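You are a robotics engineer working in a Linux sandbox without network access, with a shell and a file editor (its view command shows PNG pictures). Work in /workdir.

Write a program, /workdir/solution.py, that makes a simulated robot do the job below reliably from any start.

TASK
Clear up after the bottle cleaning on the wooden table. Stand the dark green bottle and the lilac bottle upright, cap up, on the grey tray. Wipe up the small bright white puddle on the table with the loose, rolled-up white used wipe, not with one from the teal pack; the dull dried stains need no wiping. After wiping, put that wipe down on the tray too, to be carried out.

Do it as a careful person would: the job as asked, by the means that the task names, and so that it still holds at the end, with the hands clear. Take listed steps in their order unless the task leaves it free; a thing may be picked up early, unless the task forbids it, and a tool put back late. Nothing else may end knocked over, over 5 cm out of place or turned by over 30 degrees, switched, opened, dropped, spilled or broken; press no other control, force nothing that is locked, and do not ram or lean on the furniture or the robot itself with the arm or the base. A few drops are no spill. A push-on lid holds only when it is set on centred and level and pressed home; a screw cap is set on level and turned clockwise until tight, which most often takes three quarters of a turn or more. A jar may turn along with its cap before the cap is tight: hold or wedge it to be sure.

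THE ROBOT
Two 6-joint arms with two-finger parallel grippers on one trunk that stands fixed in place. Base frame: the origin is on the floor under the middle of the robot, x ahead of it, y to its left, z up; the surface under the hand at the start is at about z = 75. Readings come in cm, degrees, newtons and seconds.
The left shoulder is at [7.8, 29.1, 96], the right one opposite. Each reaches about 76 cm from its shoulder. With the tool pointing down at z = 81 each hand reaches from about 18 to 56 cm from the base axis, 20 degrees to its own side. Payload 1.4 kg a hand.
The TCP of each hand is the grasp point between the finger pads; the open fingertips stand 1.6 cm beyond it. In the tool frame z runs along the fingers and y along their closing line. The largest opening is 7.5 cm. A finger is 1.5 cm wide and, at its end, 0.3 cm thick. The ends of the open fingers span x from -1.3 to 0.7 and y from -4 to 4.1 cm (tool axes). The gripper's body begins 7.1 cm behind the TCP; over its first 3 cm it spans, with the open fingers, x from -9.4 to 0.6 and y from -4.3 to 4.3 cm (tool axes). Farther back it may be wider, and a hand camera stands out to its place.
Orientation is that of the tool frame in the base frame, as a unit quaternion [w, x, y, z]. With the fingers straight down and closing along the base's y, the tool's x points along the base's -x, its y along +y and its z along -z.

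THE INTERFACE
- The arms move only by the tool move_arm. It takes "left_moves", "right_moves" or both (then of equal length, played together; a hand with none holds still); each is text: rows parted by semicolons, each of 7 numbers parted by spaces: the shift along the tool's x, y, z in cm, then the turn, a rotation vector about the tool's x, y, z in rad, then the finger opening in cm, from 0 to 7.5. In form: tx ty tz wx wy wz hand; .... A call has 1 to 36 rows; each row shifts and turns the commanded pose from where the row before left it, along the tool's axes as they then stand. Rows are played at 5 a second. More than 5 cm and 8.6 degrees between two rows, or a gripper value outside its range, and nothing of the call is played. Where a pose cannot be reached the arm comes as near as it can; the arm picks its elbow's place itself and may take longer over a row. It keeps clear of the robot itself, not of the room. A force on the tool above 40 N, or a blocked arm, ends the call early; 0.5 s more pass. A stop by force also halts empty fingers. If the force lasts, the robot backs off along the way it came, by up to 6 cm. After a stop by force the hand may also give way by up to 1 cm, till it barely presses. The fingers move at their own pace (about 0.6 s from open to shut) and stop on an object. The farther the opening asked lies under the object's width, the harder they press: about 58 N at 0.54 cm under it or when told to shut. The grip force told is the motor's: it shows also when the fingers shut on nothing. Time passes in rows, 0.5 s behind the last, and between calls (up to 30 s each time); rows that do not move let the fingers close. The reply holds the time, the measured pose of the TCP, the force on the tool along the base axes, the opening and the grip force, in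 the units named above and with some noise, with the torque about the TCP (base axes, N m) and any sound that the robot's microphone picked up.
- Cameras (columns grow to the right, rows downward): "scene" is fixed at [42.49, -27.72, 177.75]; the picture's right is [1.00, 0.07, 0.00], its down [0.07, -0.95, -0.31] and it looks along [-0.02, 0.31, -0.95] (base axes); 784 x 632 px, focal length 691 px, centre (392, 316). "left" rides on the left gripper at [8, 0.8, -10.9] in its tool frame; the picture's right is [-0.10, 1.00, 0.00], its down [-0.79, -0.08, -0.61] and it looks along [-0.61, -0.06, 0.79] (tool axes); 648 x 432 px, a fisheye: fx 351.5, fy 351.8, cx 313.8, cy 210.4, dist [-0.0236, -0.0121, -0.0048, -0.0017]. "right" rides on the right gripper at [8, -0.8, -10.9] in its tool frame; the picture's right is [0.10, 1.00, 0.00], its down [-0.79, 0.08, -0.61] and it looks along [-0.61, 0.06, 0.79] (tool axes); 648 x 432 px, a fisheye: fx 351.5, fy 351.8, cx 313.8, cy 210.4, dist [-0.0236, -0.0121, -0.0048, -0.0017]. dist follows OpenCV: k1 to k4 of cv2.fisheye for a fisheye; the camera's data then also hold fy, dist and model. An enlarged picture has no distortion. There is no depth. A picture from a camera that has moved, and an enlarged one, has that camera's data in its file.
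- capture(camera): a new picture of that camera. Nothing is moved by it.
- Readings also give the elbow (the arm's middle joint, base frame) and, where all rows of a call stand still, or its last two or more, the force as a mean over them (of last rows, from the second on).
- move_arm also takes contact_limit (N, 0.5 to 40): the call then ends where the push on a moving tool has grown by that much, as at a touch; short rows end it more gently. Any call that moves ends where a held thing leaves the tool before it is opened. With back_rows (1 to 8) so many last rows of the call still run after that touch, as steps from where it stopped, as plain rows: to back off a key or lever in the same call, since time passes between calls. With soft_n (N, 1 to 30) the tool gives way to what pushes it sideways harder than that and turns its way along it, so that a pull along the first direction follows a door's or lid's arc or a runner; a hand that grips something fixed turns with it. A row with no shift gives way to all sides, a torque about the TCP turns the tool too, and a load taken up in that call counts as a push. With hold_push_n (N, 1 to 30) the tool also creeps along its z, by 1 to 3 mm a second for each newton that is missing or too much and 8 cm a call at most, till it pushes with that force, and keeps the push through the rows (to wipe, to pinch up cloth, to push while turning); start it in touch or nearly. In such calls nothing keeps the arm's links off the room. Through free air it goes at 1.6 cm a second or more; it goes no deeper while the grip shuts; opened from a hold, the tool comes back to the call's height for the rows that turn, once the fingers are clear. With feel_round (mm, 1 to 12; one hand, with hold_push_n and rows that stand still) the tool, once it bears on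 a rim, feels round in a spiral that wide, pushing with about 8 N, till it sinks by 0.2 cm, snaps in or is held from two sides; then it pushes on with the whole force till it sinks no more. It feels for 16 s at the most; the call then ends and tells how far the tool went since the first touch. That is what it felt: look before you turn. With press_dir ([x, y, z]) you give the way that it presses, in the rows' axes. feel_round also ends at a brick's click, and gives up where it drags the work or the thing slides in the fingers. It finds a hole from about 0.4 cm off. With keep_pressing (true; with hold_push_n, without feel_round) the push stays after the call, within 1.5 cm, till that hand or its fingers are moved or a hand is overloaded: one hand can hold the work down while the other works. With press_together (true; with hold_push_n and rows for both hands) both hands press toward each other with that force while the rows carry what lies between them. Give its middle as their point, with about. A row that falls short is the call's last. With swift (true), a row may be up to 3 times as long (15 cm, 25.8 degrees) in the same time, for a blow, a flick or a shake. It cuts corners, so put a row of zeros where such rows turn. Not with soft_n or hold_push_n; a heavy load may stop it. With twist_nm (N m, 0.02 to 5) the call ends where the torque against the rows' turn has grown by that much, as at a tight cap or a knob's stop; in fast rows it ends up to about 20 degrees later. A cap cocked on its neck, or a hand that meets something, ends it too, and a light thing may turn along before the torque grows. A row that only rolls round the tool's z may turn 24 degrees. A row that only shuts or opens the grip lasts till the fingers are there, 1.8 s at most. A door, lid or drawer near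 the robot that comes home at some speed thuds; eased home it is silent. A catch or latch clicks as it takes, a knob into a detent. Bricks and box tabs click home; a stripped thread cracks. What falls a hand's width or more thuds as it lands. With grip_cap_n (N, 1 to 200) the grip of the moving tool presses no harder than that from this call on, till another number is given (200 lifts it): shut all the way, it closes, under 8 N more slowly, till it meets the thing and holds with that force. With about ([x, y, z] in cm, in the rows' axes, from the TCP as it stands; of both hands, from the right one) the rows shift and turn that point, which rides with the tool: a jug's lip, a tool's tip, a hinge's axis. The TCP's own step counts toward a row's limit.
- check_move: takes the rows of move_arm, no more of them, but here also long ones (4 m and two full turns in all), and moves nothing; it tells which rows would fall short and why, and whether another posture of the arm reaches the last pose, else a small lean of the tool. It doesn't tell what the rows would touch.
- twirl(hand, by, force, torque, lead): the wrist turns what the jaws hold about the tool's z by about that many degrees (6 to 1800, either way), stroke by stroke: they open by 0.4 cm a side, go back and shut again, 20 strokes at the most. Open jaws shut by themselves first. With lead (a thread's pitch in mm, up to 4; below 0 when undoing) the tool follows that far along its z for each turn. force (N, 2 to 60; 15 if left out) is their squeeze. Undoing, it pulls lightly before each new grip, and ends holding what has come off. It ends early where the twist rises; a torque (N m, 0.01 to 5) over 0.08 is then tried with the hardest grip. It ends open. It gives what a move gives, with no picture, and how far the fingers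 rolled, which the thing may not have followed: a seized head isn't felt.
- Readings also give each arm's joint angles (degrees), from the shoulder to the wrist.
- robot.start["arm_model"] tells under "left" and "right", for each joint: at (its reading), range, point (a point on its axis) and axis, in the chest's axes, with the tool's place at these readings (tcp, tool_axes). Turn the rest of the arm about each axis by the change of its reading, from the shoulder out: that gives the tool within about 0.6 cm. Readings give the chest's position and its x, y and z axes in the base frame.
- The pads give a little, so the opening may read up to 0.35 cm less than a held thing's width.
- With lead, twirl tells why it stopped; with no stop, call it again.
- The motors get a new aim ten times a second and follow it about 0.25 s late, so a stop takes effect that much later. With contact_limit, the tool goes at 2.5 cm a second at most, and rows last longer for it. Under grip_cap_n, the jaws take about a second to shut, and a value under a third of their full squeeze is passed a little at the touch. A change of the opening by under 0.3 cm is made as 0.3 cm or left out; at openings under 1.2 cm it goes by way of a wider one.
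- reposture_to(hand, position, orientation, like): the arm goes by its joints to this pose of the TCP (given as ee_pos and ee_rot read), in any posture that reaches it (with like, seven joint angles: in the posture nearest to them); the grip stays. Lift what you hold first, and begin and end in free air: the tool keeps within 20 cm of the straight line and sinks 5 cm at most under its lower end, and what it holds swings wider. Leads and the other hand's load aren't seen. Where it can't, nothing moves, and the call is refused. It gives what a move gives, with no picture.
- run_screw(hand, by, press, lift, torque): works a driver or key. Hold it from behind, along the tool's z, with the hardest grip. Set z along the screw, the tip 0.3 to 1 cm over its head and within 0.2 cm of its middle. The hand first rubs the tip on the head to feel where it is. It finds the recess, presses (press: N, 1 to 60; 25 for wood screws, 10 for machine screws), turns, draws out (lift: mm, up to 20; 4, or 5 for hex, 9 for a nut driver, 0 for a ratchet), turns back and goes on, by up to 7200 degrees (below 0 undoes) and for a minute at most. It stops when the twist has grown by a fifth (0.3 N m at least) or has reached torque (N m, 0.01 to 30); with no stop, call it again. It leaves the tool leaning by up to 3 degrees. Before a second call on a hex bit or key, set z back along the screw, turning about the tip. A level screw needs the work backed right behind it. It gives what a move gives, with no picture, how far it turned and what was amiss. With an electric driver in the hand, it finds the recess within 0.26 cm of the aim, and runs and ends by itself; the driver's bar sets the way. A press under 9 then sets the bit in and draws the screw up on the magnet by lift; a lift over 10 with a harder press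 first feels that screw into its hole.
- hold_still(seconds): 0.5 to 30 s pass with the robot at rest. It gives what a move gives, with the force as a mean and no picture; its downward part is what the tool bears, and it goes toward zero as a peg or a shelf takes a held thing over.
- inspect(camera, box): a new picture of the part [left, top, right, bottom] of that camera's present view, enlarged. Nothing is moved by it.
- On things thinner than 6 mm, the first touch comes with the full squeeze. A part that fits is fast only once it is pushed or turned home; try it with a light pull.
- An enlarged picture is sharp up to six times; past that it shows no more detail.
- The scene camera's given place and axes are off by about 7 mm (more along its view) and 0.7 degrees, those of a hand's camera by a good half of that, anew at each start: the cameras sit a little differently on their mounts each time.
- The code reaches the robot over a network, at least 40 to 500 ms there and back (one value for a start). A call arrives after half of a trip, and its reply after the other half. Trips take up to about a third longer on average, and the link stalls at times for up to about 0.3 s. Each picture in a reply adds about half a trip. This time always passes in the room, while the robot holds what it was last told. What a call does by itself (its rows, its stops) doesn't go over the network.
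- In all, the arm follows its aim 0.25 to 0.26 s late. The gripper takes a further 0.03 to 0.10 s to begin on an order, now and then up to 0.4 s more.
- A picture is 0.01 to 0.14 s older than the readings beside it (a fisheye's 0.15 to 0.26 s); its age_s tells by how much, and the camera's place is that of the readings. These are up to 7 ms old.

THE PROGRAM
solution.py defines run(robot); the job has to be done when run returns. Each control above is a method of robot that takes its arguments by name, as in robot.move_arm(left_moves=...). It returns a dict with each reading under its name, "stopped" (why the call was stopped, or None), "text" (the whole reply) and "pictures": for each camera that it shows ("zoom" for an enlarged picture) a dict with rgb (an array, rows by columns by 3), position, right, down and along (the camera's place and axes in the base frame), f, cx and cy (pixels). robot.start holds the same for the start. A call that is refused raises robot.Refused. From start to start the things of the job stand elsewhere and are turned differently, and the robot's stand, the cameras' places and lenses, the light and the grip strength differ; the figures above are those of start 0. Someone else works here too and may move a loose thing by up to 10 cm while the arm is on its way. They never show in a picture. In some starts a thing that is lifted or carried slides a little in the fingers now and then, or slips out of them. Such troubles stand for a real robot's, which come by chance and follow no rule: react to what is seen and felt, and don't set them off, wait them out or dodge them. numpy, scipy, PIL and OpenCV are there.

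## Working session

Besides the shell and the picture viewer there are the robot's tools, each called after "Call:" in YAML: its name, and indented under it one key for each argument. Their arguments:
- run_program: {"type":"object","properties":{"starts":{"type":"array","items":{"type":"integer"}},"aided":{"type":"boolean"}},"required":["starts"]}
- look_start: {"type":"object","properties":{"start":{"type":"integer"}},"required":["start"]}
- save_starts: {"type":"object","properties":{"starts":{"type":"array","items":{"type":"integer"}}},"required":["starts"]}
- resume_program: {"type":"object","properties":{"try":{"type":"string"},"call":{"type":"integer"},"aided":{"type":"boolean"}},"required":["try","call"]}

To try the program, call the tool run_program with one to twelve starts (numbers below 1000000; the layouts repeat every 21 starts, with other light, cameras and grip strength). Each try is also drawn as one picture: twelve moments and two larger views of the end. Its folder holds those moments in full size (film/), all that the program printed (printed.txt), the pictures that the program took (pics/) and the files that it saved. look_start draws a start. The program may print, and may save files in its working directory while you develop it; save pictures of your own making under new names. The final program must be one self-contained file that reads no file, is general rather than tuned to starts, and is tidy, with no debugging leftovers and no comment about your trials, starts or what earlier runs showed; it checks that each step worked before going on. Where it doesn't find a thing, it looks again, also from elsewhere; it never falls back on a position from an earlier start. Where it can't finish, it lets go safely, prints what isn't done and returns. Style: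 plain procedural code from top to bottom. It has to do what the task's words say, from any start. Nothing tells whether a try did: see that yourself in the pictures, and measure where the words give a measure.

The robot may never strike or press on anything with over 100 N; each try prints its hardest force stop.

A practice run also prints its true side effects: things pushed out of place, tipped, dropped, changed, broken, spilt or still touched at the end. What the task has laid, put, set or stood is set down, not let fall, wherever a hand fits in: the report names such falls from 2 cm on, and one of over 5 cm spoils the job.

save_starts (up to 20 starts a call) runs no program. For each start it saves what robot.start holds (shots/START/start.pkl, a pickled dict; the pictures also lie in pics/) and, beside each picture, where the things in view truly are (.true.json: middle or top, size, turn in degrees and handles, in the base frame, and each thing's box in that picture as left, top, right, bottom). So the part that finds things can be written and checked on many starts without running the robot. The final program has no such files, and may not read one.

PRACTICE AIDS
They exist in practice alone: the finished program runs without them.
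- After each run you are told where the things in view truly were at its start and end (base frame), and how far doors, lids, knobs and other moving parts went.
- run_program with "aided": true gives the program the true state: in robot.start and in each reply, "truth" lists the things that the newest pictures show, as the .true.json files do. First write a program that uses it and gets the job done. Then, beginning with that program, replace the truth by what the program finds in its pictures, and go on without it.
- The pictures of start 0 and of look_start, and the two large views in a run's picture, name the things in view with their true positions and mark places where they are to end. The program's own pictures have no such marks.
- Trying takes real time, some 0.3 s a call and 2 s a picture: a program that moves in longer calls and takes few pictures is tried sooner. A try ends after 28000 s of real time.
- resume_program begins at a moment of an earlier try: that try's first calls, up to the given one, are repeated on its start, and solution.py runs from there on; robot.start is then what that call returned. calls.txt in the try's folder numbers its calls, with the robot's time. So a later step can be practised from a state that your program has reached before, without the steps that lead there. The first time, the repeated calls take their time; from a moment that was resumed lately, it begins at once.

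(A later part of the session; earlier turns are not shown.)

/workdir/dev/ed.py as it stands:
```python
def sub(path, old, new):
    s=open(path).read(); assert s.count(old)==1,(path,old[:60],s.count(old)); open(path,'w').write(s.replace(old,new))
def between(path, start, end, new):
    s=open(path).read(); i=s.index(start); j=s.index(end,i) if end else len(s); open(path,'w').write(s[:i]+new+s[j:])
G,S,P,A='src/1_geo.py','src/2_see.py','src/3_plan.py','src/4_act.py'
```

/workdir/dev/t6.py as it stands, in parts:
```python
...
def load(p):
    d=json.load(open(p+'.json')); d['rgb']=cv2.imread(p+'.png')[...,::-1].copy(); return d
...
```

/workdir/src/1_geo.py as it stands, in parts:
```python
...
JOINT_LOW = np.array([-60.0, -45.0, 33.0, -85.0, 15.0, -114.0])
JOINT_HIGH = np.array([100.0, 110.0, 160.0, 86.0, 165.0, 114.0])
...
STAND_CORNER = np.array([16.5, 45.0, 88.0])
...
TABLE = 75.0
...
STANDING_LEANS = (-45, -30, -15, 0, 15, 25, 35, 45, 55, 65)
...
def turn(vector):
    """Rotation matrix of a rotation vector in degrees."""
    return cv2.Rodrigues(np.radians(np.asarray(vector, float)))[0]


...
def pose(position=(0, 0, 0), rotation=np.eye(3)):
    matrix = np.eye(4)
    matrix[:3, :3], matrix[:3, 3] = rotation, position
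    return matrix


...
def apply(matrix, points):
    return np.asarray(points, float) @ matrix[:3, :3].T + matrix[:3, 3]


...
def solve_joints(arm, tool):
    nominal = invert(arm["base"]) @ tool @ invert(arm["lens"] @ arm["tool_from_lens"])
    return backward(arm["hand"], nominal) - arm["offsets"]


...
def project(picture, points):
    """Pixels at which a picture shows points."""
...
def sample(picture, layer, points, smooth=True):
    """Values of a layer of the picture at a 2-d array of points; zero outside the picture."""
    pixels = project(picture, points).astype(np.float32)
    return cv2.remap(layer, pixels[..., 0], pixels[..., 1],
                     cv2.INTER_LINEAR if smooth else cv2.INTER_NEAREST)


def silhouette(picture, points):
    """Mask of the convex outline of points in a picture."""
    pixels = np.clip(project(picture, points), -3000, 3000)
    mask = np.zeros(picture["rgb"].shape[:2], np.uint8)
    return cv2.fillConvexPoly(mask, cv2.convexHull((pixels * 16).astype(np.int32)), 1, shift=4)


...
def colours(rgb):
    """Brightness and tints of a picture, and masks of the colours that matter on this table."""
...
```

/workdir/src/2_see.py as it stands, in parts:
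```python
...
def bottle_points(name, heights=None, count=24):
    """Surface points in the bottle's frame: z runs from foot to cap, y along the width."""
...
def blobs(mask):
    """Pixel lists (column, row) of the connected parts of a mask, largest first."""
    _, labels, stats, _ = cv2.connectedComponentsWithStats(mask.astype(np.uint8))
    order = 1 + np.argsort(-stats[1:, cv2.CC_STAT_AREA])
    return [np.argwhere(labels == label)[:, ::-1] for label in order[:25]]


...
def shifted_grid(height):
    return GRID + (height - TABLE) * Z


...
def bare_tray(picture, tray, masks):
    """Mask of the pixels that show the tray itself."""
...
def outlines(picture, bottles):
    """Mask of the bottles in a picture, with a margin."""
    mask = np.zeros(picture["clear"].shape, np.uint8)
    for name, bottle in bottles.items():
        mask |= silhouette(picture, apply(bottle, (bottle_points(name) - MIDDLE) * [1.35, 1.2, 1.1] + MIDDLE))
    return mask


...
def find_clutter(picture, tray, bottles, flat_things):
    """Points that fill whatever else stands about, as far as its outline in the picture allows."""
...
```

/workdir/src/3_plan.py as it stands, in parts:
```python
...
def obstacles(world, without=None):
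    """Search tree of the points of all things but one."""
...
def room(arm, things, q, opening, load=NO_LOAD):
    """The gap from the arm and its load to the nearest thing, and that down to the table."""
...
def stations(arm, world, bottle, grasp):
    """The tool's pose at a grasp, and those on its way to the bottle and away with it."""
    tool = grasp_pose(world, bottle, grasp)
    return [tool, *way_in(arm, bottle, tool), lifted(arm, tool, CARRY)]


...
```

View /workdir/runs/023_start50/film.png

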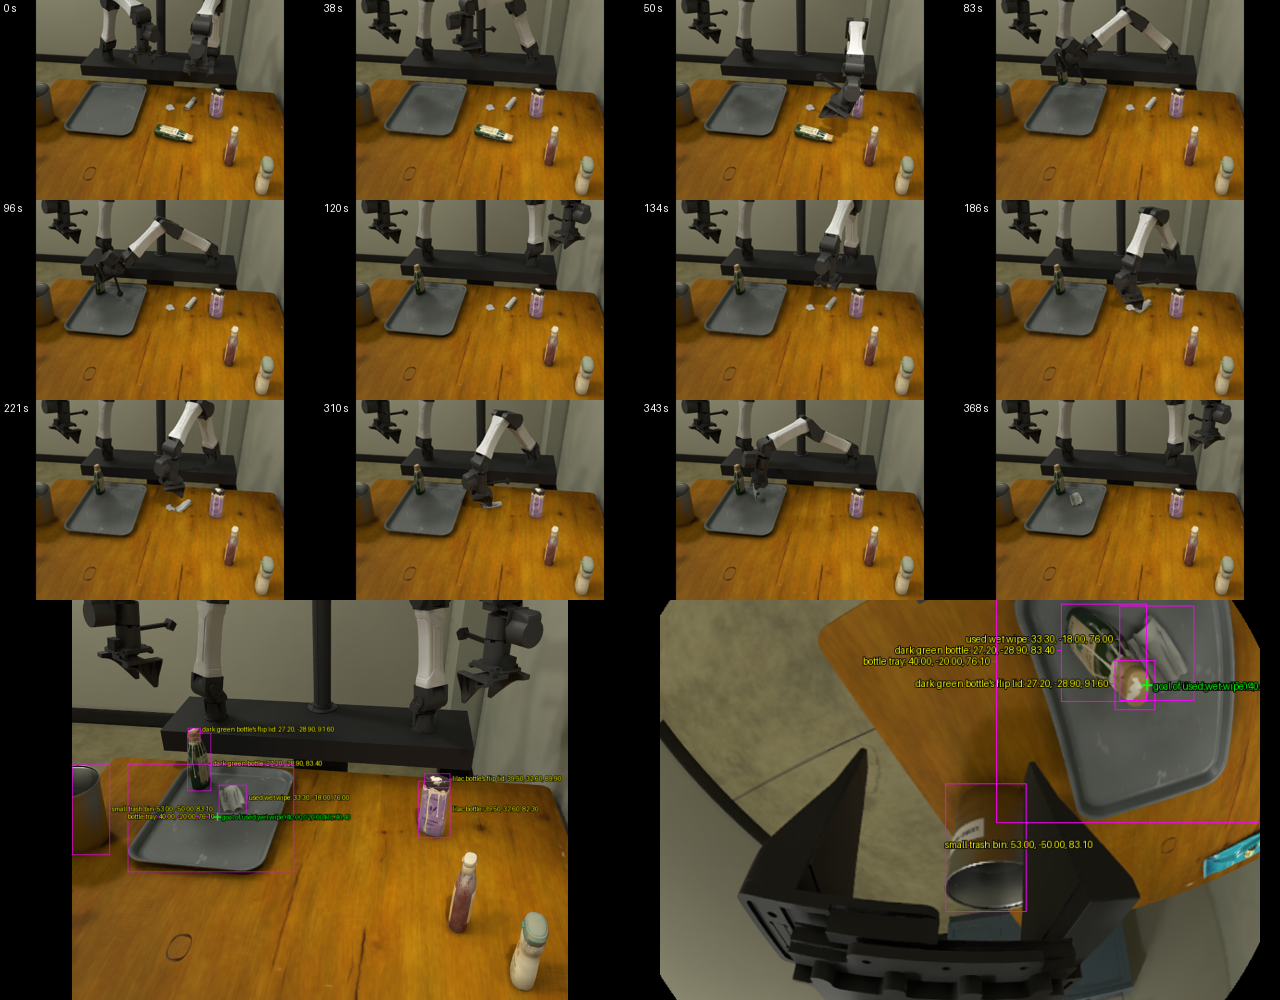

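```bash
cd /workdir && cat > dev/t30.py <<'E'
import sys,pickle,glob; import numpy as np
exec(''.join(open('src/%s.py'%n).read() for n in ('1_geo','2_see','3_plan','4_act')))
np.set_printoptions(suppress=True,precision=1,linewidth=200)
d='runs/023_start50/'; arm=pickle.load(open(d+'01_arm.pkl','rb')); W=pickle.load(open(sorted(glob.glob(d+'*world.pkl'))[1],'rb'))
B=W['bottles']['lilac']; things=obstacles(W,'lilac')
C=W['clutter']; near=C[np.linalg.norm(C[:,:2]-B[:2,3],axis=1)<15]; print('clutter near',len(near),near.min(0) if len(near) else '',near.max(0) if len(near) else '')
for spin,lean,hold in itertools.product((0,180),STANDING_LEANS,(8,11)):
    g=pose(hold*Z,turn(spin*Z)@turn((180-lean)*Y)); out=[]
    for t in stations(arm,W,B,g):
        q=solve_joints(arm,t); bad=np.nonzero((q<JOINT_LOW)|(q>JOINT_HIGH))[0]
        out.append('%s g%.1f'%({int(i)+1:int(q[i]) for i in bad},room(arm,things,q,7.5)[0]))
    if spin==0 or 0: pass
    print(spin,lean,hold,out)
img=W['scene']['rgb'][...,::-1].copy()
for u,v in project(W['scene'],C): cv2.circle(img,(int(u),int(v)),1,(0,0,255),-1)
cv2.polylines(img,[cv2.convexHull(project(W['scene'],apply(B,bottle_points('lilac'))).astype(np.int32))],True,(0,255,0))
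cv2.imwrite('dev/t.png',np.hstack([W['scene']['rgb'][...,::-1],img]))
E
python dev/t30.py
```

```text
clutter near 984 [24.  31.  75.5] [51.  42.  93.5]
0 -45 8 ['{4: 107} g1.0', '{3: 20, 4: 124} g1.5', '{3: 20, 4: 120} g0.7', '{4: 112} g0.8']
0 -45 11 ['{4: 110} g1.0', '{3: 20, 4: 127} g2.1', '{3: 20, 4: 124} g1.3', '{4: 118} g0.8']
0 -30 8 ['{} g1.1', '{3: 20, 4: 117} g3.1', '{4: 100} g3.7', '{4: 93} g0.7']
0 -30 11 ['{4: 89} g1.1', '{3: 20, 4: 120} g3.7', '{4: 107} g3.7', '{4: 99} g0.7']
0 -15 8 ['{} g0.8', '{4: 90} g4.0', '{} g2.6', '{} g0.8']
0 -15 11 ['{} g1.3', '{4: 98} g4.4', '{} g2.6', '{} g0.8']
0 0 8 ['{} g-1.0', '{} g1.7', '{} g1.6', '{} g1.1']
0 0 11 ['{} g1.4', '{} g2.5', '{} g1.6', '{} g1.1']
0 15 8 ['{} g-2.0', '{} g0.1', '{} g0.4', '{} g1.0']
0 15 11 ['{} g-0.7', '{} g1.5', '{} g0.4', '{} g1.0']
0 25 8 ['{} g-1.8', '{} g-0.3', '{} g-0.8', '{} g0.8']
0 25 11 ['{} g-1.8', '{} g0.9', '{} g-0.0', '{} g0.9']
0 35 8 ['{} g-2.2', '{} g-0.1', '{} g-1.3', '{} g-1.2']
0 35 11 ['{} g-2.2', '{} g0.2', '{} g-0.4', '{} g0.9']
0 45 8 ['{} g-2.7', '{} g-0.3', '{} g-1.8', '{} g-2.0']
0 45 11 ['{} g-1.6', '{} g0.1', '{} g-0.9', '{} g-0.7']
0 55 8 ['{} g-3.6', '{} g-2.2', '{3: 160} g-1.8', '{} g-1.7']
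0 55 11 ['{} g-1.9', '{} g-0.3', '{} g-0.8', '{} g-1.7']
0 65 8 ['{3: 163} g-3.8', '{3: 169} g-2.4', '{3: 169} g-2.9', '{3: 160} g-1.8']
0 65 11 ['{3: 162} g-2.1', '{3: 164} g-2.4', '{3: 166} g-1.6', '{} g-1.8']
180 -45 8 ['{3: 163, 6: 150} g-3.9', '{3: 164, 6: 130} g-1.7', '{3: 166, 6: 142} g-3.0', '{3: 160, 6: 149} g-1.9']
180 -45 11 ['{3: 162, 6: 150} g-3.6', '{6: 130} g-1.4', '{3: 163, 6: 142} g-1.9', '{6: 149} g-1.9']
180 -30 8 ['{6: 149} g-3.0', '{6: 139} g-0.7', '{6: 144} g-1.7', '{6: 148} g-1.8']
180 -30 11 ['{6: 149} g-3.0', '{6: 139} g0.3', '{6: 144} g-1.6', '{6: 148} g-0.4']
180 -15 8 ['{6: 151} g-3.7', '{6: 147} g-0.1', '{6: 149} g-1.6', '{6: 150} g-0.1']
180 -15 11 ['{6: 151} g-2.0', '{6: 147} g1.4', '{6: 149} g-0.4', '{6: 150} g0.5']
180 0 8 ['{6: 154} g-2.3', '{6: 154} g0.7', '{6: 154} g-0.5', '{6: 154} g0.1']
180 0 11 ['{6: 154} g-1.7', '{6: 154} g2.2', '{6: 154} g0.1', '{6: 154} g0.3']
180 15 8 ['{6: 158} g-1.7', '{6: 160} g2.6', '{6: 159} g0.5', '{6: 158} g0.1']
180 15 11 ['{6: 158} g-0.8', '{4: 88, 6: 160} g3.9', '{6: 159} g1.0', '{6: 158} g0.5']
180 25 8 ['{6: 161} g-2.0', '{4: 96, 6: 163} g4.4', '{6: 162} g1.6', '{6: 161} g0.5']
180 25 11 ['{6: 161} g0.0', '{4: 103, 6: 163} g5.2', '{4: 88, 6: 162} g2.1', '{4: 89, 6: 161} g0.6']
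180 35 8 ['{6: 164} g-1.4', '{4: 113, 6: 167} g6.2', '{4: 96, 6: 166} g3.0', '{4: 94, 6: 164} g0.5']
180 35 11 ['{4: 88, 6: 164} g0.4', '{4: 122, 6: 167} g6.5', '{4: 102, 6: 166} g3.1', '{4: 100, 6: 164} g0.7']
180 45 8 ['{4: 95, 6: 168} g0.4', '{3: 20, 4: 131, 6: 170} g3.1', '{4: 111, 6: 169} g4.1', '{4: 106, 6: 168} g0.6']
180 45 11 ['{4: 100, 6: 167} g0.4', '{3: 20, 4: 134, 6: 170} g3.8', '{4: 117, 6: 169} g4.1', '{4: 112, 6: 168} g0.8']
180 55 8 ['{4: 109, 6: 171} g0.4', '{3: 20, 4: 136, 6: 172} g2.1', '{3: 20, 4: 133, 6: 172} g1.4', '{4: 118, 6: 171} g0.6']
180 55 11 ['{4: 114, 6: 171} g0.4', '{3: 20, 4: 139, 6: 172} g2.7', '{3: 20, 4: 137, 6: 172} g2.1', '{4: 124, 6: 171} g0.6']
180 65 8 ['{4: 124, 6: 174} g0.5', '{3: 20, 4: 141, 6: 175} g1.1', '{3: 20, 4: 139, 6: 174} g0.5', '{4: 131, 6: 174} g0.5']
180 65 11 ['{4: 128, 6: 174} g0.5', '{3: 20, 4: 144, 6: 175} g1.7', '{3: 20, 4: 142, 6: 174} g1.2', '{4: 137, 6: 174} g0.5']
```

View /workdir/dev/t.png

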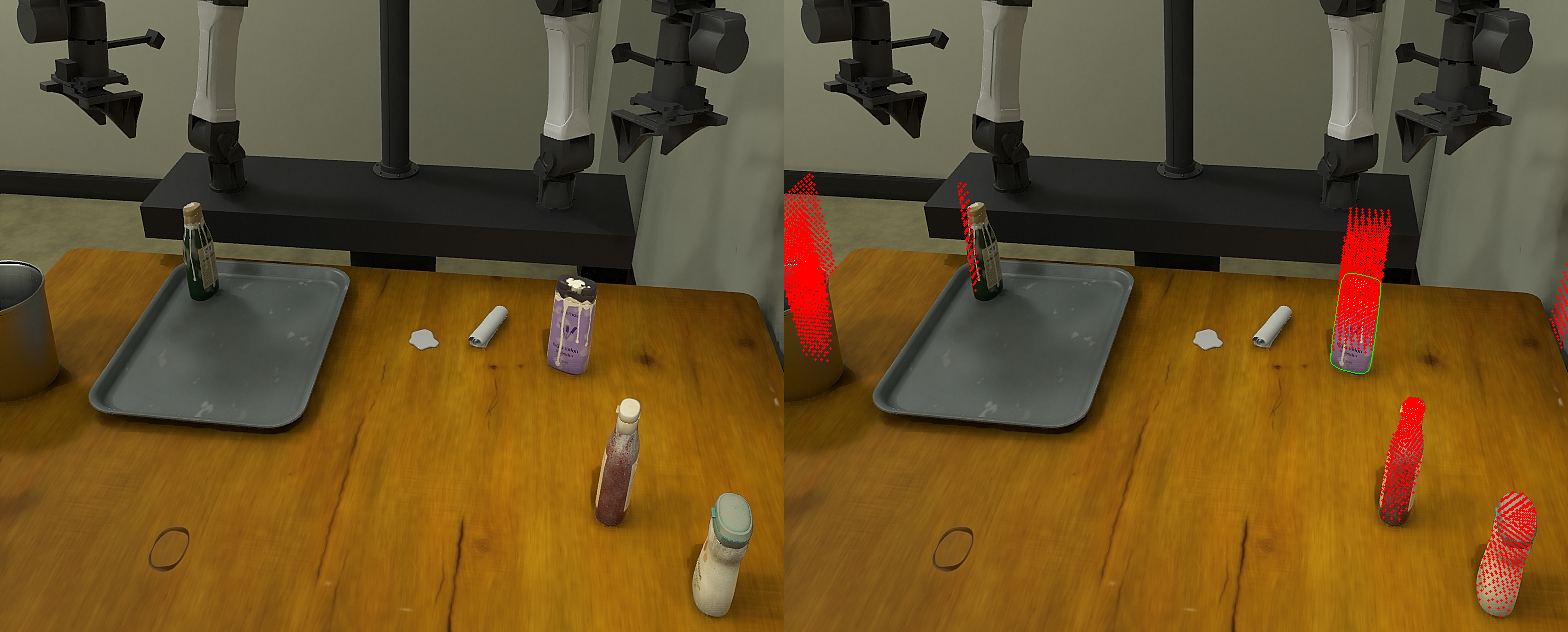

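```bash
cd /workdir && cat dev/t12.py dev/lib.py | head -90; python - <<'E'
import pickle,numpy as np
np.set_printoptions(suppress=True,precision=0,linewidth=200)
for L in range(21):
    print(L,[np.array(pickle.load(open('shots/%d/start.pkl'%s,'rb'))['pictures']['scene']['position']).round().astype(int).tolist() for s in range(L,100,21)])
E
```

```text
import sys,time,json,pickle; sys.path.insert(0,'.')
from solution import *
np.set_printoptions(suppress=True,precision=0,linewidth=200)
def world_of(s):
    st=pickle.load(open(f'shots/{s}/start.pkl','rb'))
    sph=np.vstack([arm_spheres(new_arm(st,h),read_joints(st,h),7.5) for h in SIDE])
    pic=scene_picture(st['pictures']['scene'],sph)
    T={}
    for c in ('left','right','scene'):
        T.update({t['name']:t for t in json.load(open(f'shots/{s}/pics/000_{c}.true.json'))['things']})
    t=T['bottle tray']; tray=pose([*t['centre'][:2],0],turn(t['yaw']*Z))
    g=T['dark green bottle']; l=T['lilac bottle']; w=T['used wet wipe']
    bottles={'green':resting('green',tray,False,*g['centre'][:2],g['yaw']-90),'lilac':resting('lilac',tray,True,*l['centre'][:2],l['yaw']-90)}
    yaw=g['yaw']-186; mid=np.array([*w['centre'][:2],76.2])
    wipe=dict(middle=mid,yaw=yaw,places=mid+np.array([[a,b,0] for a in range(-5,6) for b in (-1.3,0,1.3)])@turn(yaw*Z).T)
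    C=find_clutter(pic,find_tray(pic),bottles,[]); 
    C=C[(np.linalg.norm(C[:,:2],axis=1)>68)&(np.linalg.norm(C[:,:2]-l['centre'][:2],axis=1)>8)&(np.linalg.norm(C[:,:2]-g['centre'][:2],axis=1)>12)]
    return new_arm(st,'left'),dict(tray=tray,bottles=bottles,wipe=wipe,clutter=C,puddle=None),mid+turn((yaw+20)*Z)@[3.5,-10.2,-1.2]
def desc(G): return 'h%.1f lean%.0f'%(G[2,3],np.degrees(np.arctan2(-G[2,0],-G[2,2])))
def lift(way,q0,q1): return None if way is None else (len(way),int(q0[1]-way[0][1]),int(q1[1]-way[-2][1]))
if __name__=='__main__':
  for s in map(int,sys.argv[1:]) if len(sys.argv)>1 else range(21):
    arm,W,pud=world_of(s); names=['green','lilac']; t0=time.time(); print('--',s,W['tray'][:2,3])
    while names:
        for (least,leans),n in itertools.product(GRASP_DEMANDS,names):
            G=plan_bottle_grasp(arm,W,n,least,leans)
            if G is not None: break
        else: print('NO GRASP',names); break
        names.remove(n); B=W['bottles'][n]; T=grasp_pose(W,B,G); H=invert(B)@T
        c,P=plan_standing(arm,W,n,H,1.0); q0=joints_for(arm,lifted(arm,T)); q1=joints_for(arm,lifted(arm,P))
        qp=joints_for(arm,way_in(arm,B,T)[0])
        r0=lift(route(arm,obstacles(W),PARKED,qp,7.5,NO_LOAD),PARKED,qp)
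        r1=lift(route(arm,obstacles(W,n),q0,q1,6,bottle_load(n,H)),q0,q1)
        gap=room(arm,obstacles(W,n),joints_for(arm,T),7.5)[0]
        W['bottles'][n]=P@invert(H)
        print(' ',n,least,desc(G),'roll%.0f'%np.degrees(np.arcsin(T[2,1])),joints_for(arm,T),'gap%.1f'%gap,'->',W['bottles'][n][:2,3],joints_for(arm,P),'%.1f'%c,r0,r1)
    G=plan_wipe_grasp(arm,W); T=wipe_grasp_pose(W,W['wipe'],G); arm['load']=wipe_load(T); P=plan_wiping(arm,W,T,pud); L=plan_laying(arm,W,T)
    print('  wipe',joints_for(arm,T),'tilt%.0f'%angle_between(T[:3,2],-Z),joints_for(arm,P),L[:2,3],joints_for(arm,L),'tilt%.0f'%angle_between(L[:3,2],-Z),'%.0fs'%(time.time()-t0))
import sys,pickle,glob,json,os
from PIL import Image
src=''.join(open(f).read() for f in sorted(glob.glob('/workdir/src/[1-9]_*.py'))); exec(src)
np.set_printoptions(suppress=True,precision=2,linewidth=200)
def raw(run,name):
    p=json.load(open(f'{run}/pics/{name}.json')); p['rgb']=np.array(Image.open(f'{run}/pics/{name}.png').convert('RGB')); return p
def get_arm(run): return pickle.load(open(glob.glob(f'{run}/*_arm.pkl')[0],'rb'))
def hand_pic(run,n,opening=7.5):
    arm=get_arm(run); p=raw(run,'%03d_left'%n)
    q=backward('left',given_pose(p)@invert(arm['mount']))
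    return hand_picture(p,arm,q,opening),tool_pose(arm,q)
def world_of(run,n): return pickle.load(open('%s/%02d_world.pkl'%(run,n),'rb'))
def draw(view,name,bottle,img=None,col=(0,255,0)):
    img=np.ascontiguousarray(view['rgb'][...,::-1]) if img is None else img
    for pts in bottle_shapes(name):
        m=silhouette(view,apply(bottle,pts)); cs,_=cv2.findContours(m,cv2.RETR_EXTERNAL,cv2.CHAIN_APPROX_NONE); cv2.drawContours(img,cs,-1,col,1)
    return img
def grey3(a,lo=-1,hi=1): return np.repeat(np.clip((a.astype(float)-lo)/(hi-lo)*255,0,255).astype(np.uint8)[...,None],3,-1)
0 [[42, -28, 178], [51, -22, 179], [60, -33, 175], [60, -14, 215], [65, -21, 177]]
1 [[52, 0, 181], [56, 3, 180], [59, -15, 214], [68, -5, 177], [67, -2, 178]]
2 [[59, -20, 177], [79, 4, 174], [51, -24, 177], [75, -11, 175], [60, -16, 178]]
3 [[71, 7, 178], [55, -15, 178], [58, -13, 178], [42, -12, 179], [46, -18, 177]]
4 [[74, -4, 180], [34, -8, 217], [54, -19, 181], [51, 35, 181], [54, -23, 180]]
5 [[52, -32, 217], [63, -33, 177], [51, -37, 177], [67, -19, 179], [75, -11, 181]]
6 [[68, -21, 176], [82, -13, 210], [62, -2, 180], [57, -3, 181], [72, -5, 214]]
7 [[51, -4, 180], [58, 12, 184], [62, -24, 211], [51, -14, 179], [76, 8, 174]]
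8 [[54, 8, 216], [33, -1, 181], [149, 22, 156], [70, -22, 211], [66, -13, 178]]
9 [[81, -67, 147], [34, 23, 180], [62, -21, 178], [43, -16, 183], [63, -16, 181]]
10 [[58, -10, 180], [62, -16, 178], [55, -17, 179], [55, -6, 181], [57, -26, 176]]
11 [[72, -4, 175], [72, -16, 174], [65, -3, 177], [51, -24, 176], [79, 6, 172]]
12 [[63, -16, 177], [53, -18, 178], [68, -18, 175], [58, -17, 178], [56, -4, 180]]
13 [[74, -10, 172], [50, -22, 210], [48, -4, 178], [57, -1, 177], [54, -18, 211]]
14 [[58, -8, 180], [62, -24, 175], [66, -12, 177], [76, 9, 177], [84, -21, 207]]
15 [[92, 6, 209], [68, -21, 212], [53, -16, 180], [53, -22, 177], [73, 0, 178]]
16 [[47, 32, 181], [55, 20, 182], [56, -3, 180], [55, 41, 179]]
17 [[49, 1, 180], [50, -13, 178], [70, -35, 205], [50, -14, 177]]
18 [[71, -9, 175], [67, -12, 176], [80, -6, 210], [63, -14, 177]]
19 [[62, 11, 181], [64, -5, 179], [23, -6, 214], [89, -3, 208]]
20 [[65, 9, 214], [58, -14, 178], [61, 21, 177], [66, -18, 176]]
```

```bash
cd /workdir && python - <<'E'
import sys; sys.path.insert(0,'dev')
from ed import *
between(S,'def find_clutter(',None,'''def find_clutter(picture, tray, bottles, flat_things):
    """Points that fill whatever else stands about, as far as its outline in the picture allows.

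    A place hidden behind a known thing counts as taken only if something shows above it against the table.
    """
    masks = colours(picture["rgb"])
    taken = (~(masks["wood"] | bare_tray(picture, tray, masks))).astype(np.uint8)
    taken = cv2.morphologyEx(cv2.morphologyEx(taken, cv2.MORPH_CLOSE, np.ones((3, 3), np.uint8)),
                             cv2.MORPH_OPEN, np.ones((9, 9), np.uint8))
    table = cv2.fillConvexPoly(np.zeros_like(taken), cv2.convexHull(blobs(masks["wood"])[0]), 1)
    known = outlines(picture, bottles) | (1 - picture["clear"])
    for thing in flat_things:
        known |= cv2.dilate(silhouette(picture, thing["places"]), np.ones((11, 11), np.uint8))
    levels = np.array([shifted_grid(height)[::5, ::5] for height in TABLE + np.arange(0.5, 19, 1.5)])
    taken, strange, table = (np.array([sample(picture, mask, level, smooth=False) for level in levels]) > 0
                             for mask in (taken, 1 - known, table))
    filled = np.logical_and.accumulate(taken)
    telling = filled & strange & (table | strange[0])
    return levels[filled & (telling.sum(0) > 2) & (levels[..., 0] > STAND_CORNER[0] + 3.5)]
''')
E
cat > dev/t31.py <<'E'
# clutter overlay for saved worlds of runs: args run dirs (world index 1)
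exec(open('/workdir/dev/lib.py').read())
tiles=[]
for d in sys.argv[1:]:
    W=pickle.load(open(sorted(glob.glob(d+'/*world.pkl'))[1],'rb')); sc=W['scene']
    C=find_clutter(sc,W['tray'],W['bottles'],[W[k] for k in ('wipe','puddle') if W[k]])
    img=sc['rgb'][...,::-1].copy()
    for u,v in project(sc,C): cv2.circle(img,(int(u),int(v)),1,(0,0,255),-1)
    tiles.append(cv2.resize(img,(520,420))); print(d,len(W['clutter']),len(C))
while len(tiles)%3: tiles.append(0*tiles[0])
cv2.imwrite('/workdir/dev/t.png',np.vstack([np.hstack(tiles[i:i+3]) for i in range(0,len(tiles),3)]))
E
python dev/t31.py runs/023_start50 runs/014_start9 runs/022_start121 runs/022_start142 runs/023_start48 runs/022_start124; cat dev/t22.py
```

```text
runs/023_start50 4043 2704
# regression on saved starts: bottle place and cap direction against the truth
exec(open('/workdir/dev/lib.py').read())
import time
res=[];t0=time.time()
for s in range(int(sys.argv[1]),int(sys.argv[2])):
    st=pickle.load(open(f'shots/{s}/start.pkl','rb')); arms={h:new_arm(st,h) for h in SIDE}
    sc=scene_picture(st['pictures']['scene'],np.vstack([arm_spheres(a,read_joints(st,h),7.5) for h,a in arms.items()]))
    T={t['name']:t for t in (lambda j:j if isinstance(j,list) else j['things'])(json.load(open(glob.glob(f'shots/{s}/pics/*scene.true.json')[0])))}
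    tray=find_tray(sc)
    if tray is None: print(s,'no tray'); tray=pose([40,-20,0])
    off=None
    for name,k in (('green','dark green bottle'),('lilac','lilac bottle')):
        b=find_bottle([sc],name,tray)
        if k not in T: print(s,name,'not in truth',None if b is None else apply(b,MIDDLE)); continue
        c=np.array(T[k]['centre'])
        vis=sample(sc,sc['clear'],c[None,None],smooth=False)[0,0]
        if b is None: print(s,name,'NONE',c,'visible',vis); continue
        e=apply(b,MIDDLE)[:2]-c[:2]
        ang=0
        if name=='green': ang=(heading(b[:3,2])-(T[k]['yaw']-90 if 'yaw' in T[k] else 76)+180)%360-180
        if np.linalg.norm(e)>3.3 or abs(ang)>6 or is_standing(b)!=(name=='lilac'): print(s,name,'BAD',e,ang,is_standing(b))
print('done %.0fs'%(time.time()-t0))Traceback (most recent call last):
  File "/workdir/dev/t31.py", line 6, in <module>
    C=find_clutter(sc,W['tray'],W['bottles'],[W[k] for k in ('wipe','puddle') if W[k]])
                                                                                 ~^^^
KeyError: 'puddle'
```

View /workdir/dev/t.png

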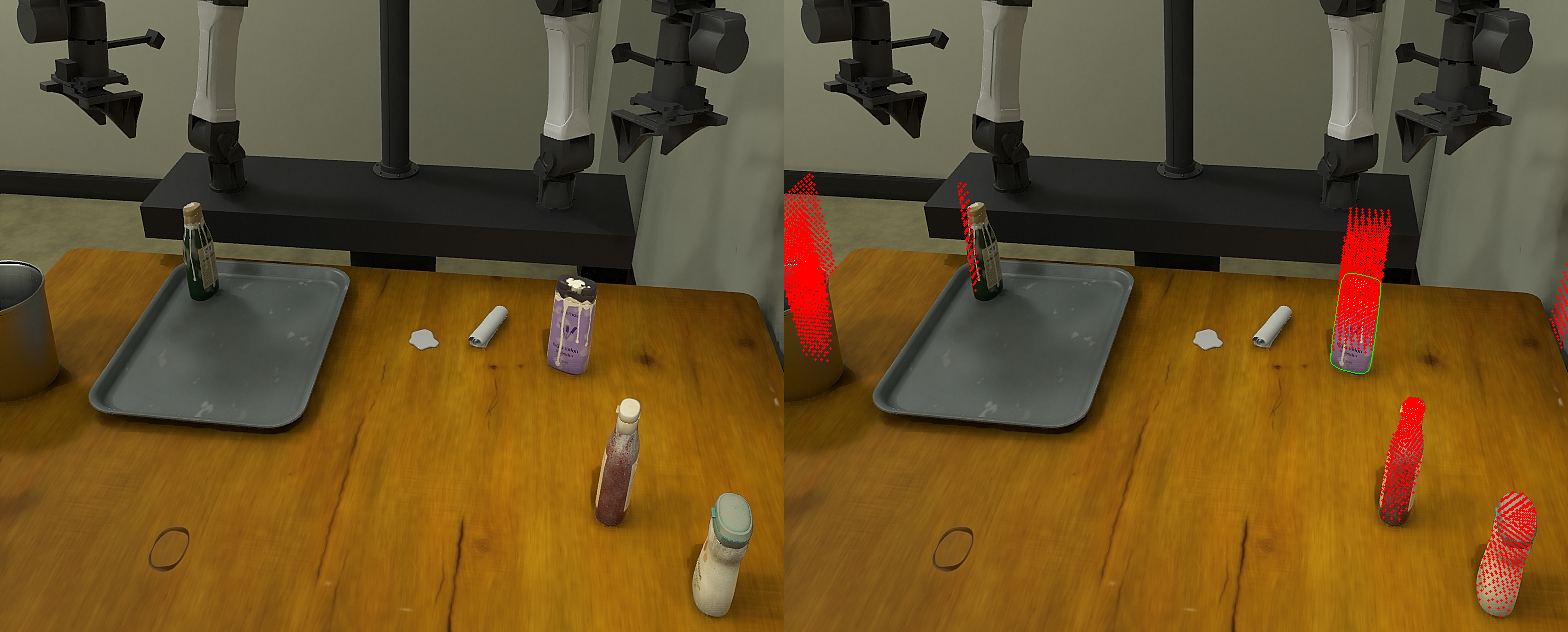

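Call:
save_starts:
  starts: [200,201,202,203,204,205,206,207,208,209,210,211,212,213,214,215,216,217,218,219]

```text
shots/200: start.pkl, pics/000_scene.true.json, pics/000_right.true.json, pics/000_left.true.json
shots/201: start.pkl, pics/000_scene.true.json, pics/000_right.true.json, pics/000_left.true.json
shots/202: start.pkl, pics/000_scene.true.json, pics/000_right.true.json, pics/000_left.true.json
shots/203: start.pkl, pics/000_scene.true.json, pics/000_right.true.json, pics/000_left.true.json
shots/204: start.pkl, pics/000_scene.true.json, pics/000_right.true.json, pics/000_left.true.json
shots/205: start.pkl, pics/000_scene.true.json, pics/000_right.true.json, pics/000_left.true.json
shots/206: start.pkl, pics/000_scene.true.json, pics/000_right.true.json, pics/000_left.true.json
shots/207: start.pkl, pics/000_scene.true.json, pics/000_right.true.json, pics/000_left.true.json
shots/208: start.pkl, pics/000_scene.true.json, pics/000_right.true.json, pics/000_left.true.json
shots/209: start.pkl, pics/000_scene.true.json, pics/000_right.true.json, pics/000_left.true.json
shots/210: start.pkl, pics/000_scene.true.json, pics/000_right.true.json, pics/000_left.true.json
shots/211: start.pkl, pics/000_scene.true.json, pics/000_right.true.json, pics/000_left.true.json
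shots/212: start.pkl, pics/000_scene.true.json, pics/000_right.true.json, pics/000_left.true.json
shots/213: start.pkl, pics/000_scene.true.json, pics/000_right.true.json, pics/000_left.true.json
shots/214: start.pkl, pics/000_scene.true.json, pics/000_right.true.json, pics/000_left.true.json
shots/215: start.pkl, pics/000_scene.true.json, pics/000_right.true.json, pics/000_left.true.json
shots/216: start.pkl, pics/000_scene.true.json, pics/000_right.true.json, pics/000_left.true.json
shots/217: start.pkl, pics/000_scene.true.json, pics/000_right.true.json, pics/000_left.true.json
shots/218: start.pkl, pics/000_scene.true.json, pics/000_right.true.json, pics/000_left.true.json
shots/219: start.pkl, pics/000_scene.true.json, pics/000_right.true.json, pics/000_left.true.json
```

```bash
cd /workdir && sed -i "s/if W\[k\]\])/if W.get(k)])/" dev/t31.py && python dev/t31.py runs/023_start50 runs/014_start9 runs/022_start121 runs/022_start142 runs/023_start48 runs/022_start124
```

```text
runs/023_start50 4043 2704
runs/014_start9 6250 6253
runs/022_start121 6553 6553
runs/022_start142 19676 19676
runs/023_start48 836 836
runs/022_start124 1576 1576
```

View /workdir/dev/t.png

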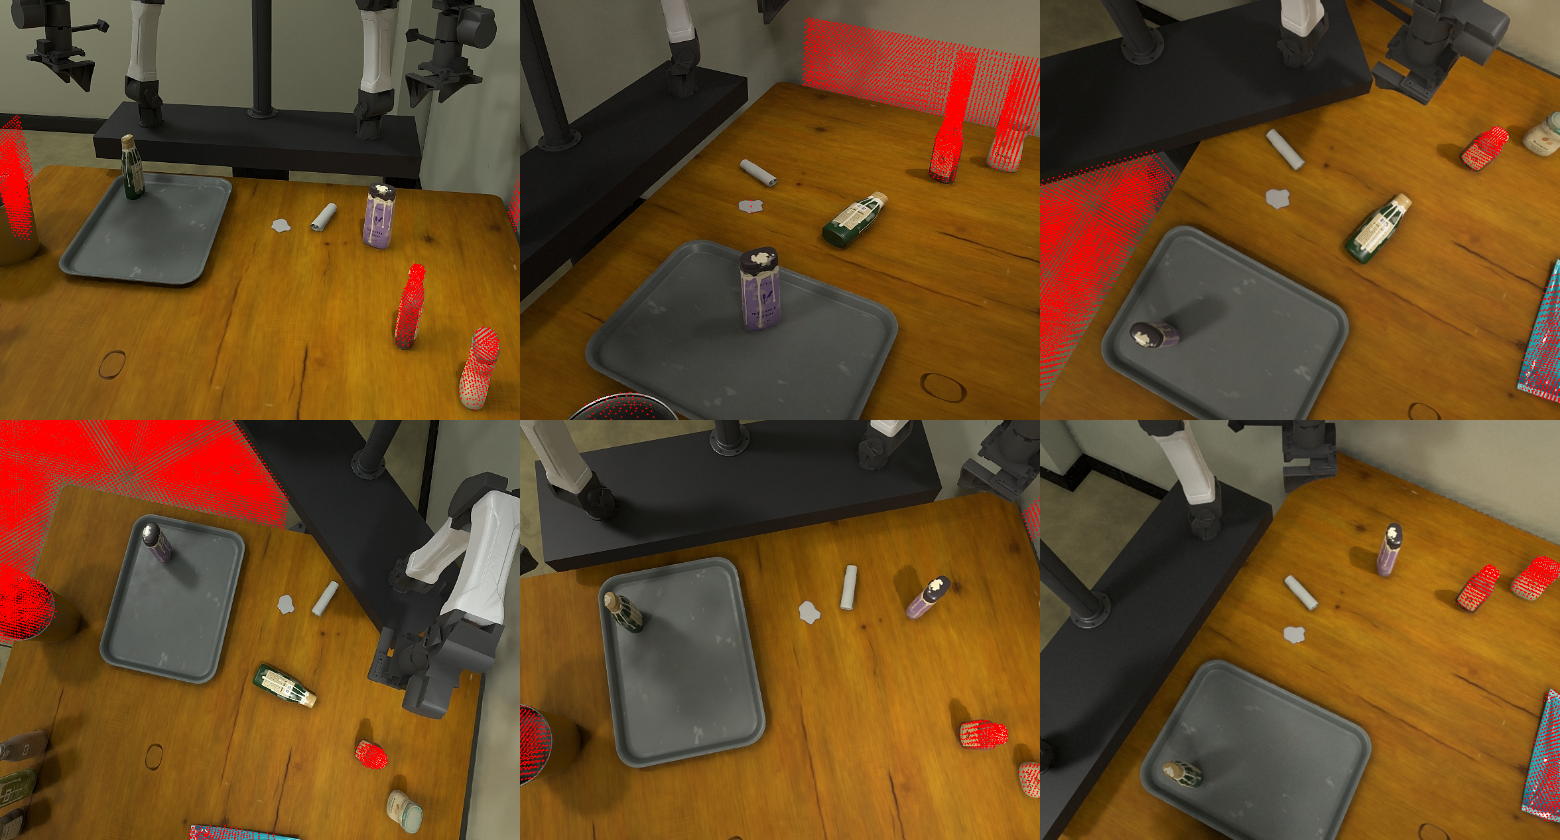

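Call:
save_starts:
  starts: [220,221,222,223,224,225,226,227,228,229,230,231,232,233,234,235,236,237,238,239]

```text
shots/220: start.pkl, pics/000_scene.true.json, pics/000_right.true.json, pics/000_left.true.json
shots/221: start.pkl, pics/000_scene.true.json, pics/000_right.true.json, pics/000_left.true.json
shots/222: start.pkl, pics/000_scene.true.json, pics/000_right.true.json, pics/000_left.true.json
shots/223: start.pkl, pics/000_scene.true.json, pics/000_right.true.json, pics/000_left.true.json
shots/224: start.pkl, pics/000_scene.true.json, pics/000_right.true.json, pics/000_left.true.json
shots/225: start.pkl, pics/000_scene.true.json, pics/000_right.true.json, pics/000_left.true.json
shots/226: start.pkl, pics/000_scene.true.json, pics/000_right.true.json, pics/000_left.true.json
shots/227: start.pkl, pics/000_scene.true.json, pics/000_right.true.json, pics/000_left.true.json
shots/228: start.pkl, pics/000_scene.true.json, pics/000_right.true.json, pics/000_left.true.json
shots/229: start.pkl, pics/000_scene.true.json, pics/000_right.true.json, pics/000_left.true.json
shots/230: start.pkl, pics/000_scene.true.json, pics/000_right.true.json, pics/000_left.true.json
shots/231: start.pkl, pics/000_scene.true.json, pics/000_right.true.json, pics/000_left.true.json
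shots/232: start.pkl, pics/000_scene.true.json, pics/000_right.true.json, pics/000_left.true.json
shots/233: start.pkl, pics/000_scene.true.json, pics/000_right.true.json, pics/000_left.true.json
shots/234: start.pkl, pics/000_scene.true.json, pics/000_right.true.json, pics/000_left.true.json
shots/235: start.pkl, pics/000_scene.true.json, pics/000_right.true.json, pics/000_left.true.json
shots/236: start.pkl, pics/000_scene.true.json, pics/000_right.true.json, pics/000_left.true.json
shots/237: start.pkl, pics/000_scene.true.json, pics/000_right.true.json, pics/000_left.true.json
shots/238: start.pkl, pics/000_scene.true.json, pics/000_right.true.json, pics/000_left.true.json
shots/239: start.pkl, pics/000_scene.true.json, pics/000_right.true.json, pics/000_left.true.json
```

Call:
save_starts:
  starts: [240,241,242,243,244,245,246,247,248,249,250,251,252,253,254,255,256,257,258,259]

```text
shots/240: start.pkl, pics/000_scene.true.json, pics/000_right.true.json, pics/000_left.true.json
shots/241: start.pkl, pics/000_scene.true.json, pics/000_right.true.json, pics/000_left.true.json
shots/242: start.pkl, pics/000_scene.true.json, pics/000_right.true.json, pics/000_left.true.json
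shots/243: start.pkl, pics/000_scene.true.json, pics/000_right.true.json, pics/000_left.true.json
shots/244: start.pkl, pics/000_scene.true.json, pics/000_right.true.json, pics/000_left.true.json
shots/245: start.pkl, pics/000_scene.true.json, pics/000_right.true.json, pics/000_left.true.json
shots/246: start.pkl, pics/000_scene.true.json, pics/000_right.true.json, pics/000_left.true.json
shots/247: start.pkl, pics/000_scene.true.json, pics/000_right.true.json, pics/000_left.true.json
shots/248: start.pkl, pics/000_scene.true.json, pics/000_right.true.json, pics/000_left.true.json
shots/249: start.pkl, pics/000_scene.true.json, pics/000_right.true.json, pics/000_left.true.json
shots/250: start.pkl, pics/000_scene.true.json, pics/000_right.true.json, pics/000_left.true.json
shots/251: start.pkl, pics/000_scene.true.json, pics/000_right.true.json, pics/000_left.true.json
shots/252: start.pkl, pics/000_scene.true.json, pics/000_right.true.json, pics/000_left.true.json
shots/253: start.pkl, pics/000_scene.true.json, pics/000_right.true.json, pics/000_left.true.json
shots/254: start.pkl, pics/000_scene.true.json, pics/000_right.true.json, pics/000_left.true.json
shots/255: start.pkl, pics/000_scene.true.json, pics/000_right.true.json, pics/000_left.true.json
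shots/256: start.pkl, pics/000_scene.true.json, pics/000_right.true.json, pics/000_left.true.json
shots/257: start.pkl, pics/000_scene.true.json, pics/000_right.true.json, pics/000_left.true.json
shots/258: start.pkl, pics/000_scene.true.json, pics/000_right.true.json, pics/000_left.true.json
shots/259: start.pkl, pics/000_scene.true.json, pics/000_right.true.json, pics/000_left.true.json
```

Call:
save_starts:
  starts: [260,261,262,263,264,265,266,267,268,269,270,271,272,273,274,275,276,277,278,279]

```text
shots/260: start.pkl, pics/000_scene.true.json, pics/000_right.true.json, pics/000_left.true.json
shots/261: start.pkl, pics/000_scene.true.json, pics/000_right.true.json, pics/000_left.true.json
shots/262: start.pkl, pics/000_scene.true.json, pics/000_right.true.json, pics/000_left.true.json
shots/263: start.pkl, pics/000_scene.true.json, pics/000_right.true.json, pics/000_left.true.json
shots/264: start.pkl, pics/000_scene.true.json, pics/000_right.true.json, pics/000_left.true.json
shots/265: start.pkl, pics/000_scene.true.json, pics/000_right.true.json, pics/000_left.true.json
shots/266: start.pkl, pics/000_scene.true.json, pics/000_right.true.json, pics/000_left.true.json
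shots/267: start.pkl, pics/000_scene.true.json, pics/000_right.true.json, pics/000_left.true.json
shots/268: start.pkl, pics/000_scene.true.json, pics/000_right.true.json, pics/000_left.true.json
shots/269: start.pkl, pics/000_scene.true.json, pics/000_right.true.json, pics/000_left.true.json
shots/270: start.pkl, pics/000_scene.true.json, pics/000_right.true.json, pics/000_left.true.json
shots/271: start.pkl, pics/000_scene.true.json, pics/000_right.true.json, pics/000_left.true.json
shots/272: start.pkl, pics/000_scene.true.json, pics/000_right.true.json, pics/000_left.true.json
shots/273: start.pkl, pics/000_scene.true.json, pics/000_right.true.json, pics/000_left.true.json
shots/274: start.pkl, pics/000_scene.true.json, pics/000_right.true.json, pics/000_left.true.json
shots/275: start.pkl, pics/000_scene.true.json, pics/000_right.true.json, pics/000_left.true.json
shots/276: start.pkl, pics/000_scene.true.json, pics/000_right.true.json, pics/000_left.true.json
shots/277: start.pkl, pics/000_scene.true.json, pics/000_right.true.json, pics/000_left.true.json
shots/278: start.pkl, pics/000_scene.true.json, pics/000_right.true.json, pics/000_left.true.json
shots/279: start.pkl, pics/000_scene.true.json, pics/000_right.true.json, pics/000_left.true.json
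```

Call:
save_starts:
  starts: [280,281,282,283,284,285,286,287,288,289,290,291,292,293,294,295,296,297,298,299]

```text
shots/280: start.pkl, pics/000_scene.true.json, pics/000_right.true.json, pics/000_left.true.json
shots/281: start.pkl, pics/000_scene.true.json, pics/000_right.true.json, pics/000_left.true.json
shots/282: start.pkl, pics/000_scene.true.json, pics/000_right.true.json, pics/000_left.true.json
shots/283: start.pkl, pics/000_scene.true.json, pics/000_right.true.json, pics/000_left.true.json
shots/284: start.pkl, pics/000_scene.true.json, pics/000_right.true.json, pics/000_left.true.json
shots/285: start.pkl, pics/000_scene.true.json, pics/000_right.true.json, pics/000_left.true.json
shots/286: start.pkl, pics/000_scene.true.json, pics/000_right.true.json, pics/000_left.true.json
shots/287: start.pkl, pics/000_scene.true.json, pics/000_right.true.json, pics/000_left.true.json
shots/288: start.pkl, pics/000_scene.true.json, pics/000_right.true.json, pics/000_left.true.json
shots/289: start.pkl, pics/000_scene.true.json, pics/000_right.true.json, pics/000_left.true.json
shots/290: start.pkl, pics/000_scene.true.json, pics/000_right.true.json, pics/000_left.true.json
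shots/291: start.pkl, pics/000_scene.true.json, pics/000_right.true.json, pics/000_left.true.json
shots/292: start.pkl, pics/000_scene.true.json, pics/000_right.true.json, pics/000_left.true.json
shots/293: start.pkl, pics/000_scene.true.json, pics/000_right.true.json, pics/000_left.true.json
shots/294: start.pkl, pics/000_scene.true.json, pics/000_right.true.json, pics/000_left.true.json
shots/295: start.pkl, pics/000_scene.true.json, pics/000_right.true.json, pics/000_left.true.json
shots/296: start.pkl, pics/000_scene.true.json, pics/000_right.true.json, pics/000_left.true.json
shots/297: start.pkl, pics/000_scene.true.json, pics/000_right.true.json, pics/000_left.true.json
shots/298: start.pkl, pics/000_scene.true.json, pics/000_right.true.json, pics/000_left.true.json
shots/299: start.pkl, pics/000_scene.true.json, pics/000_right.true.json, pics/000_left.true.json
```

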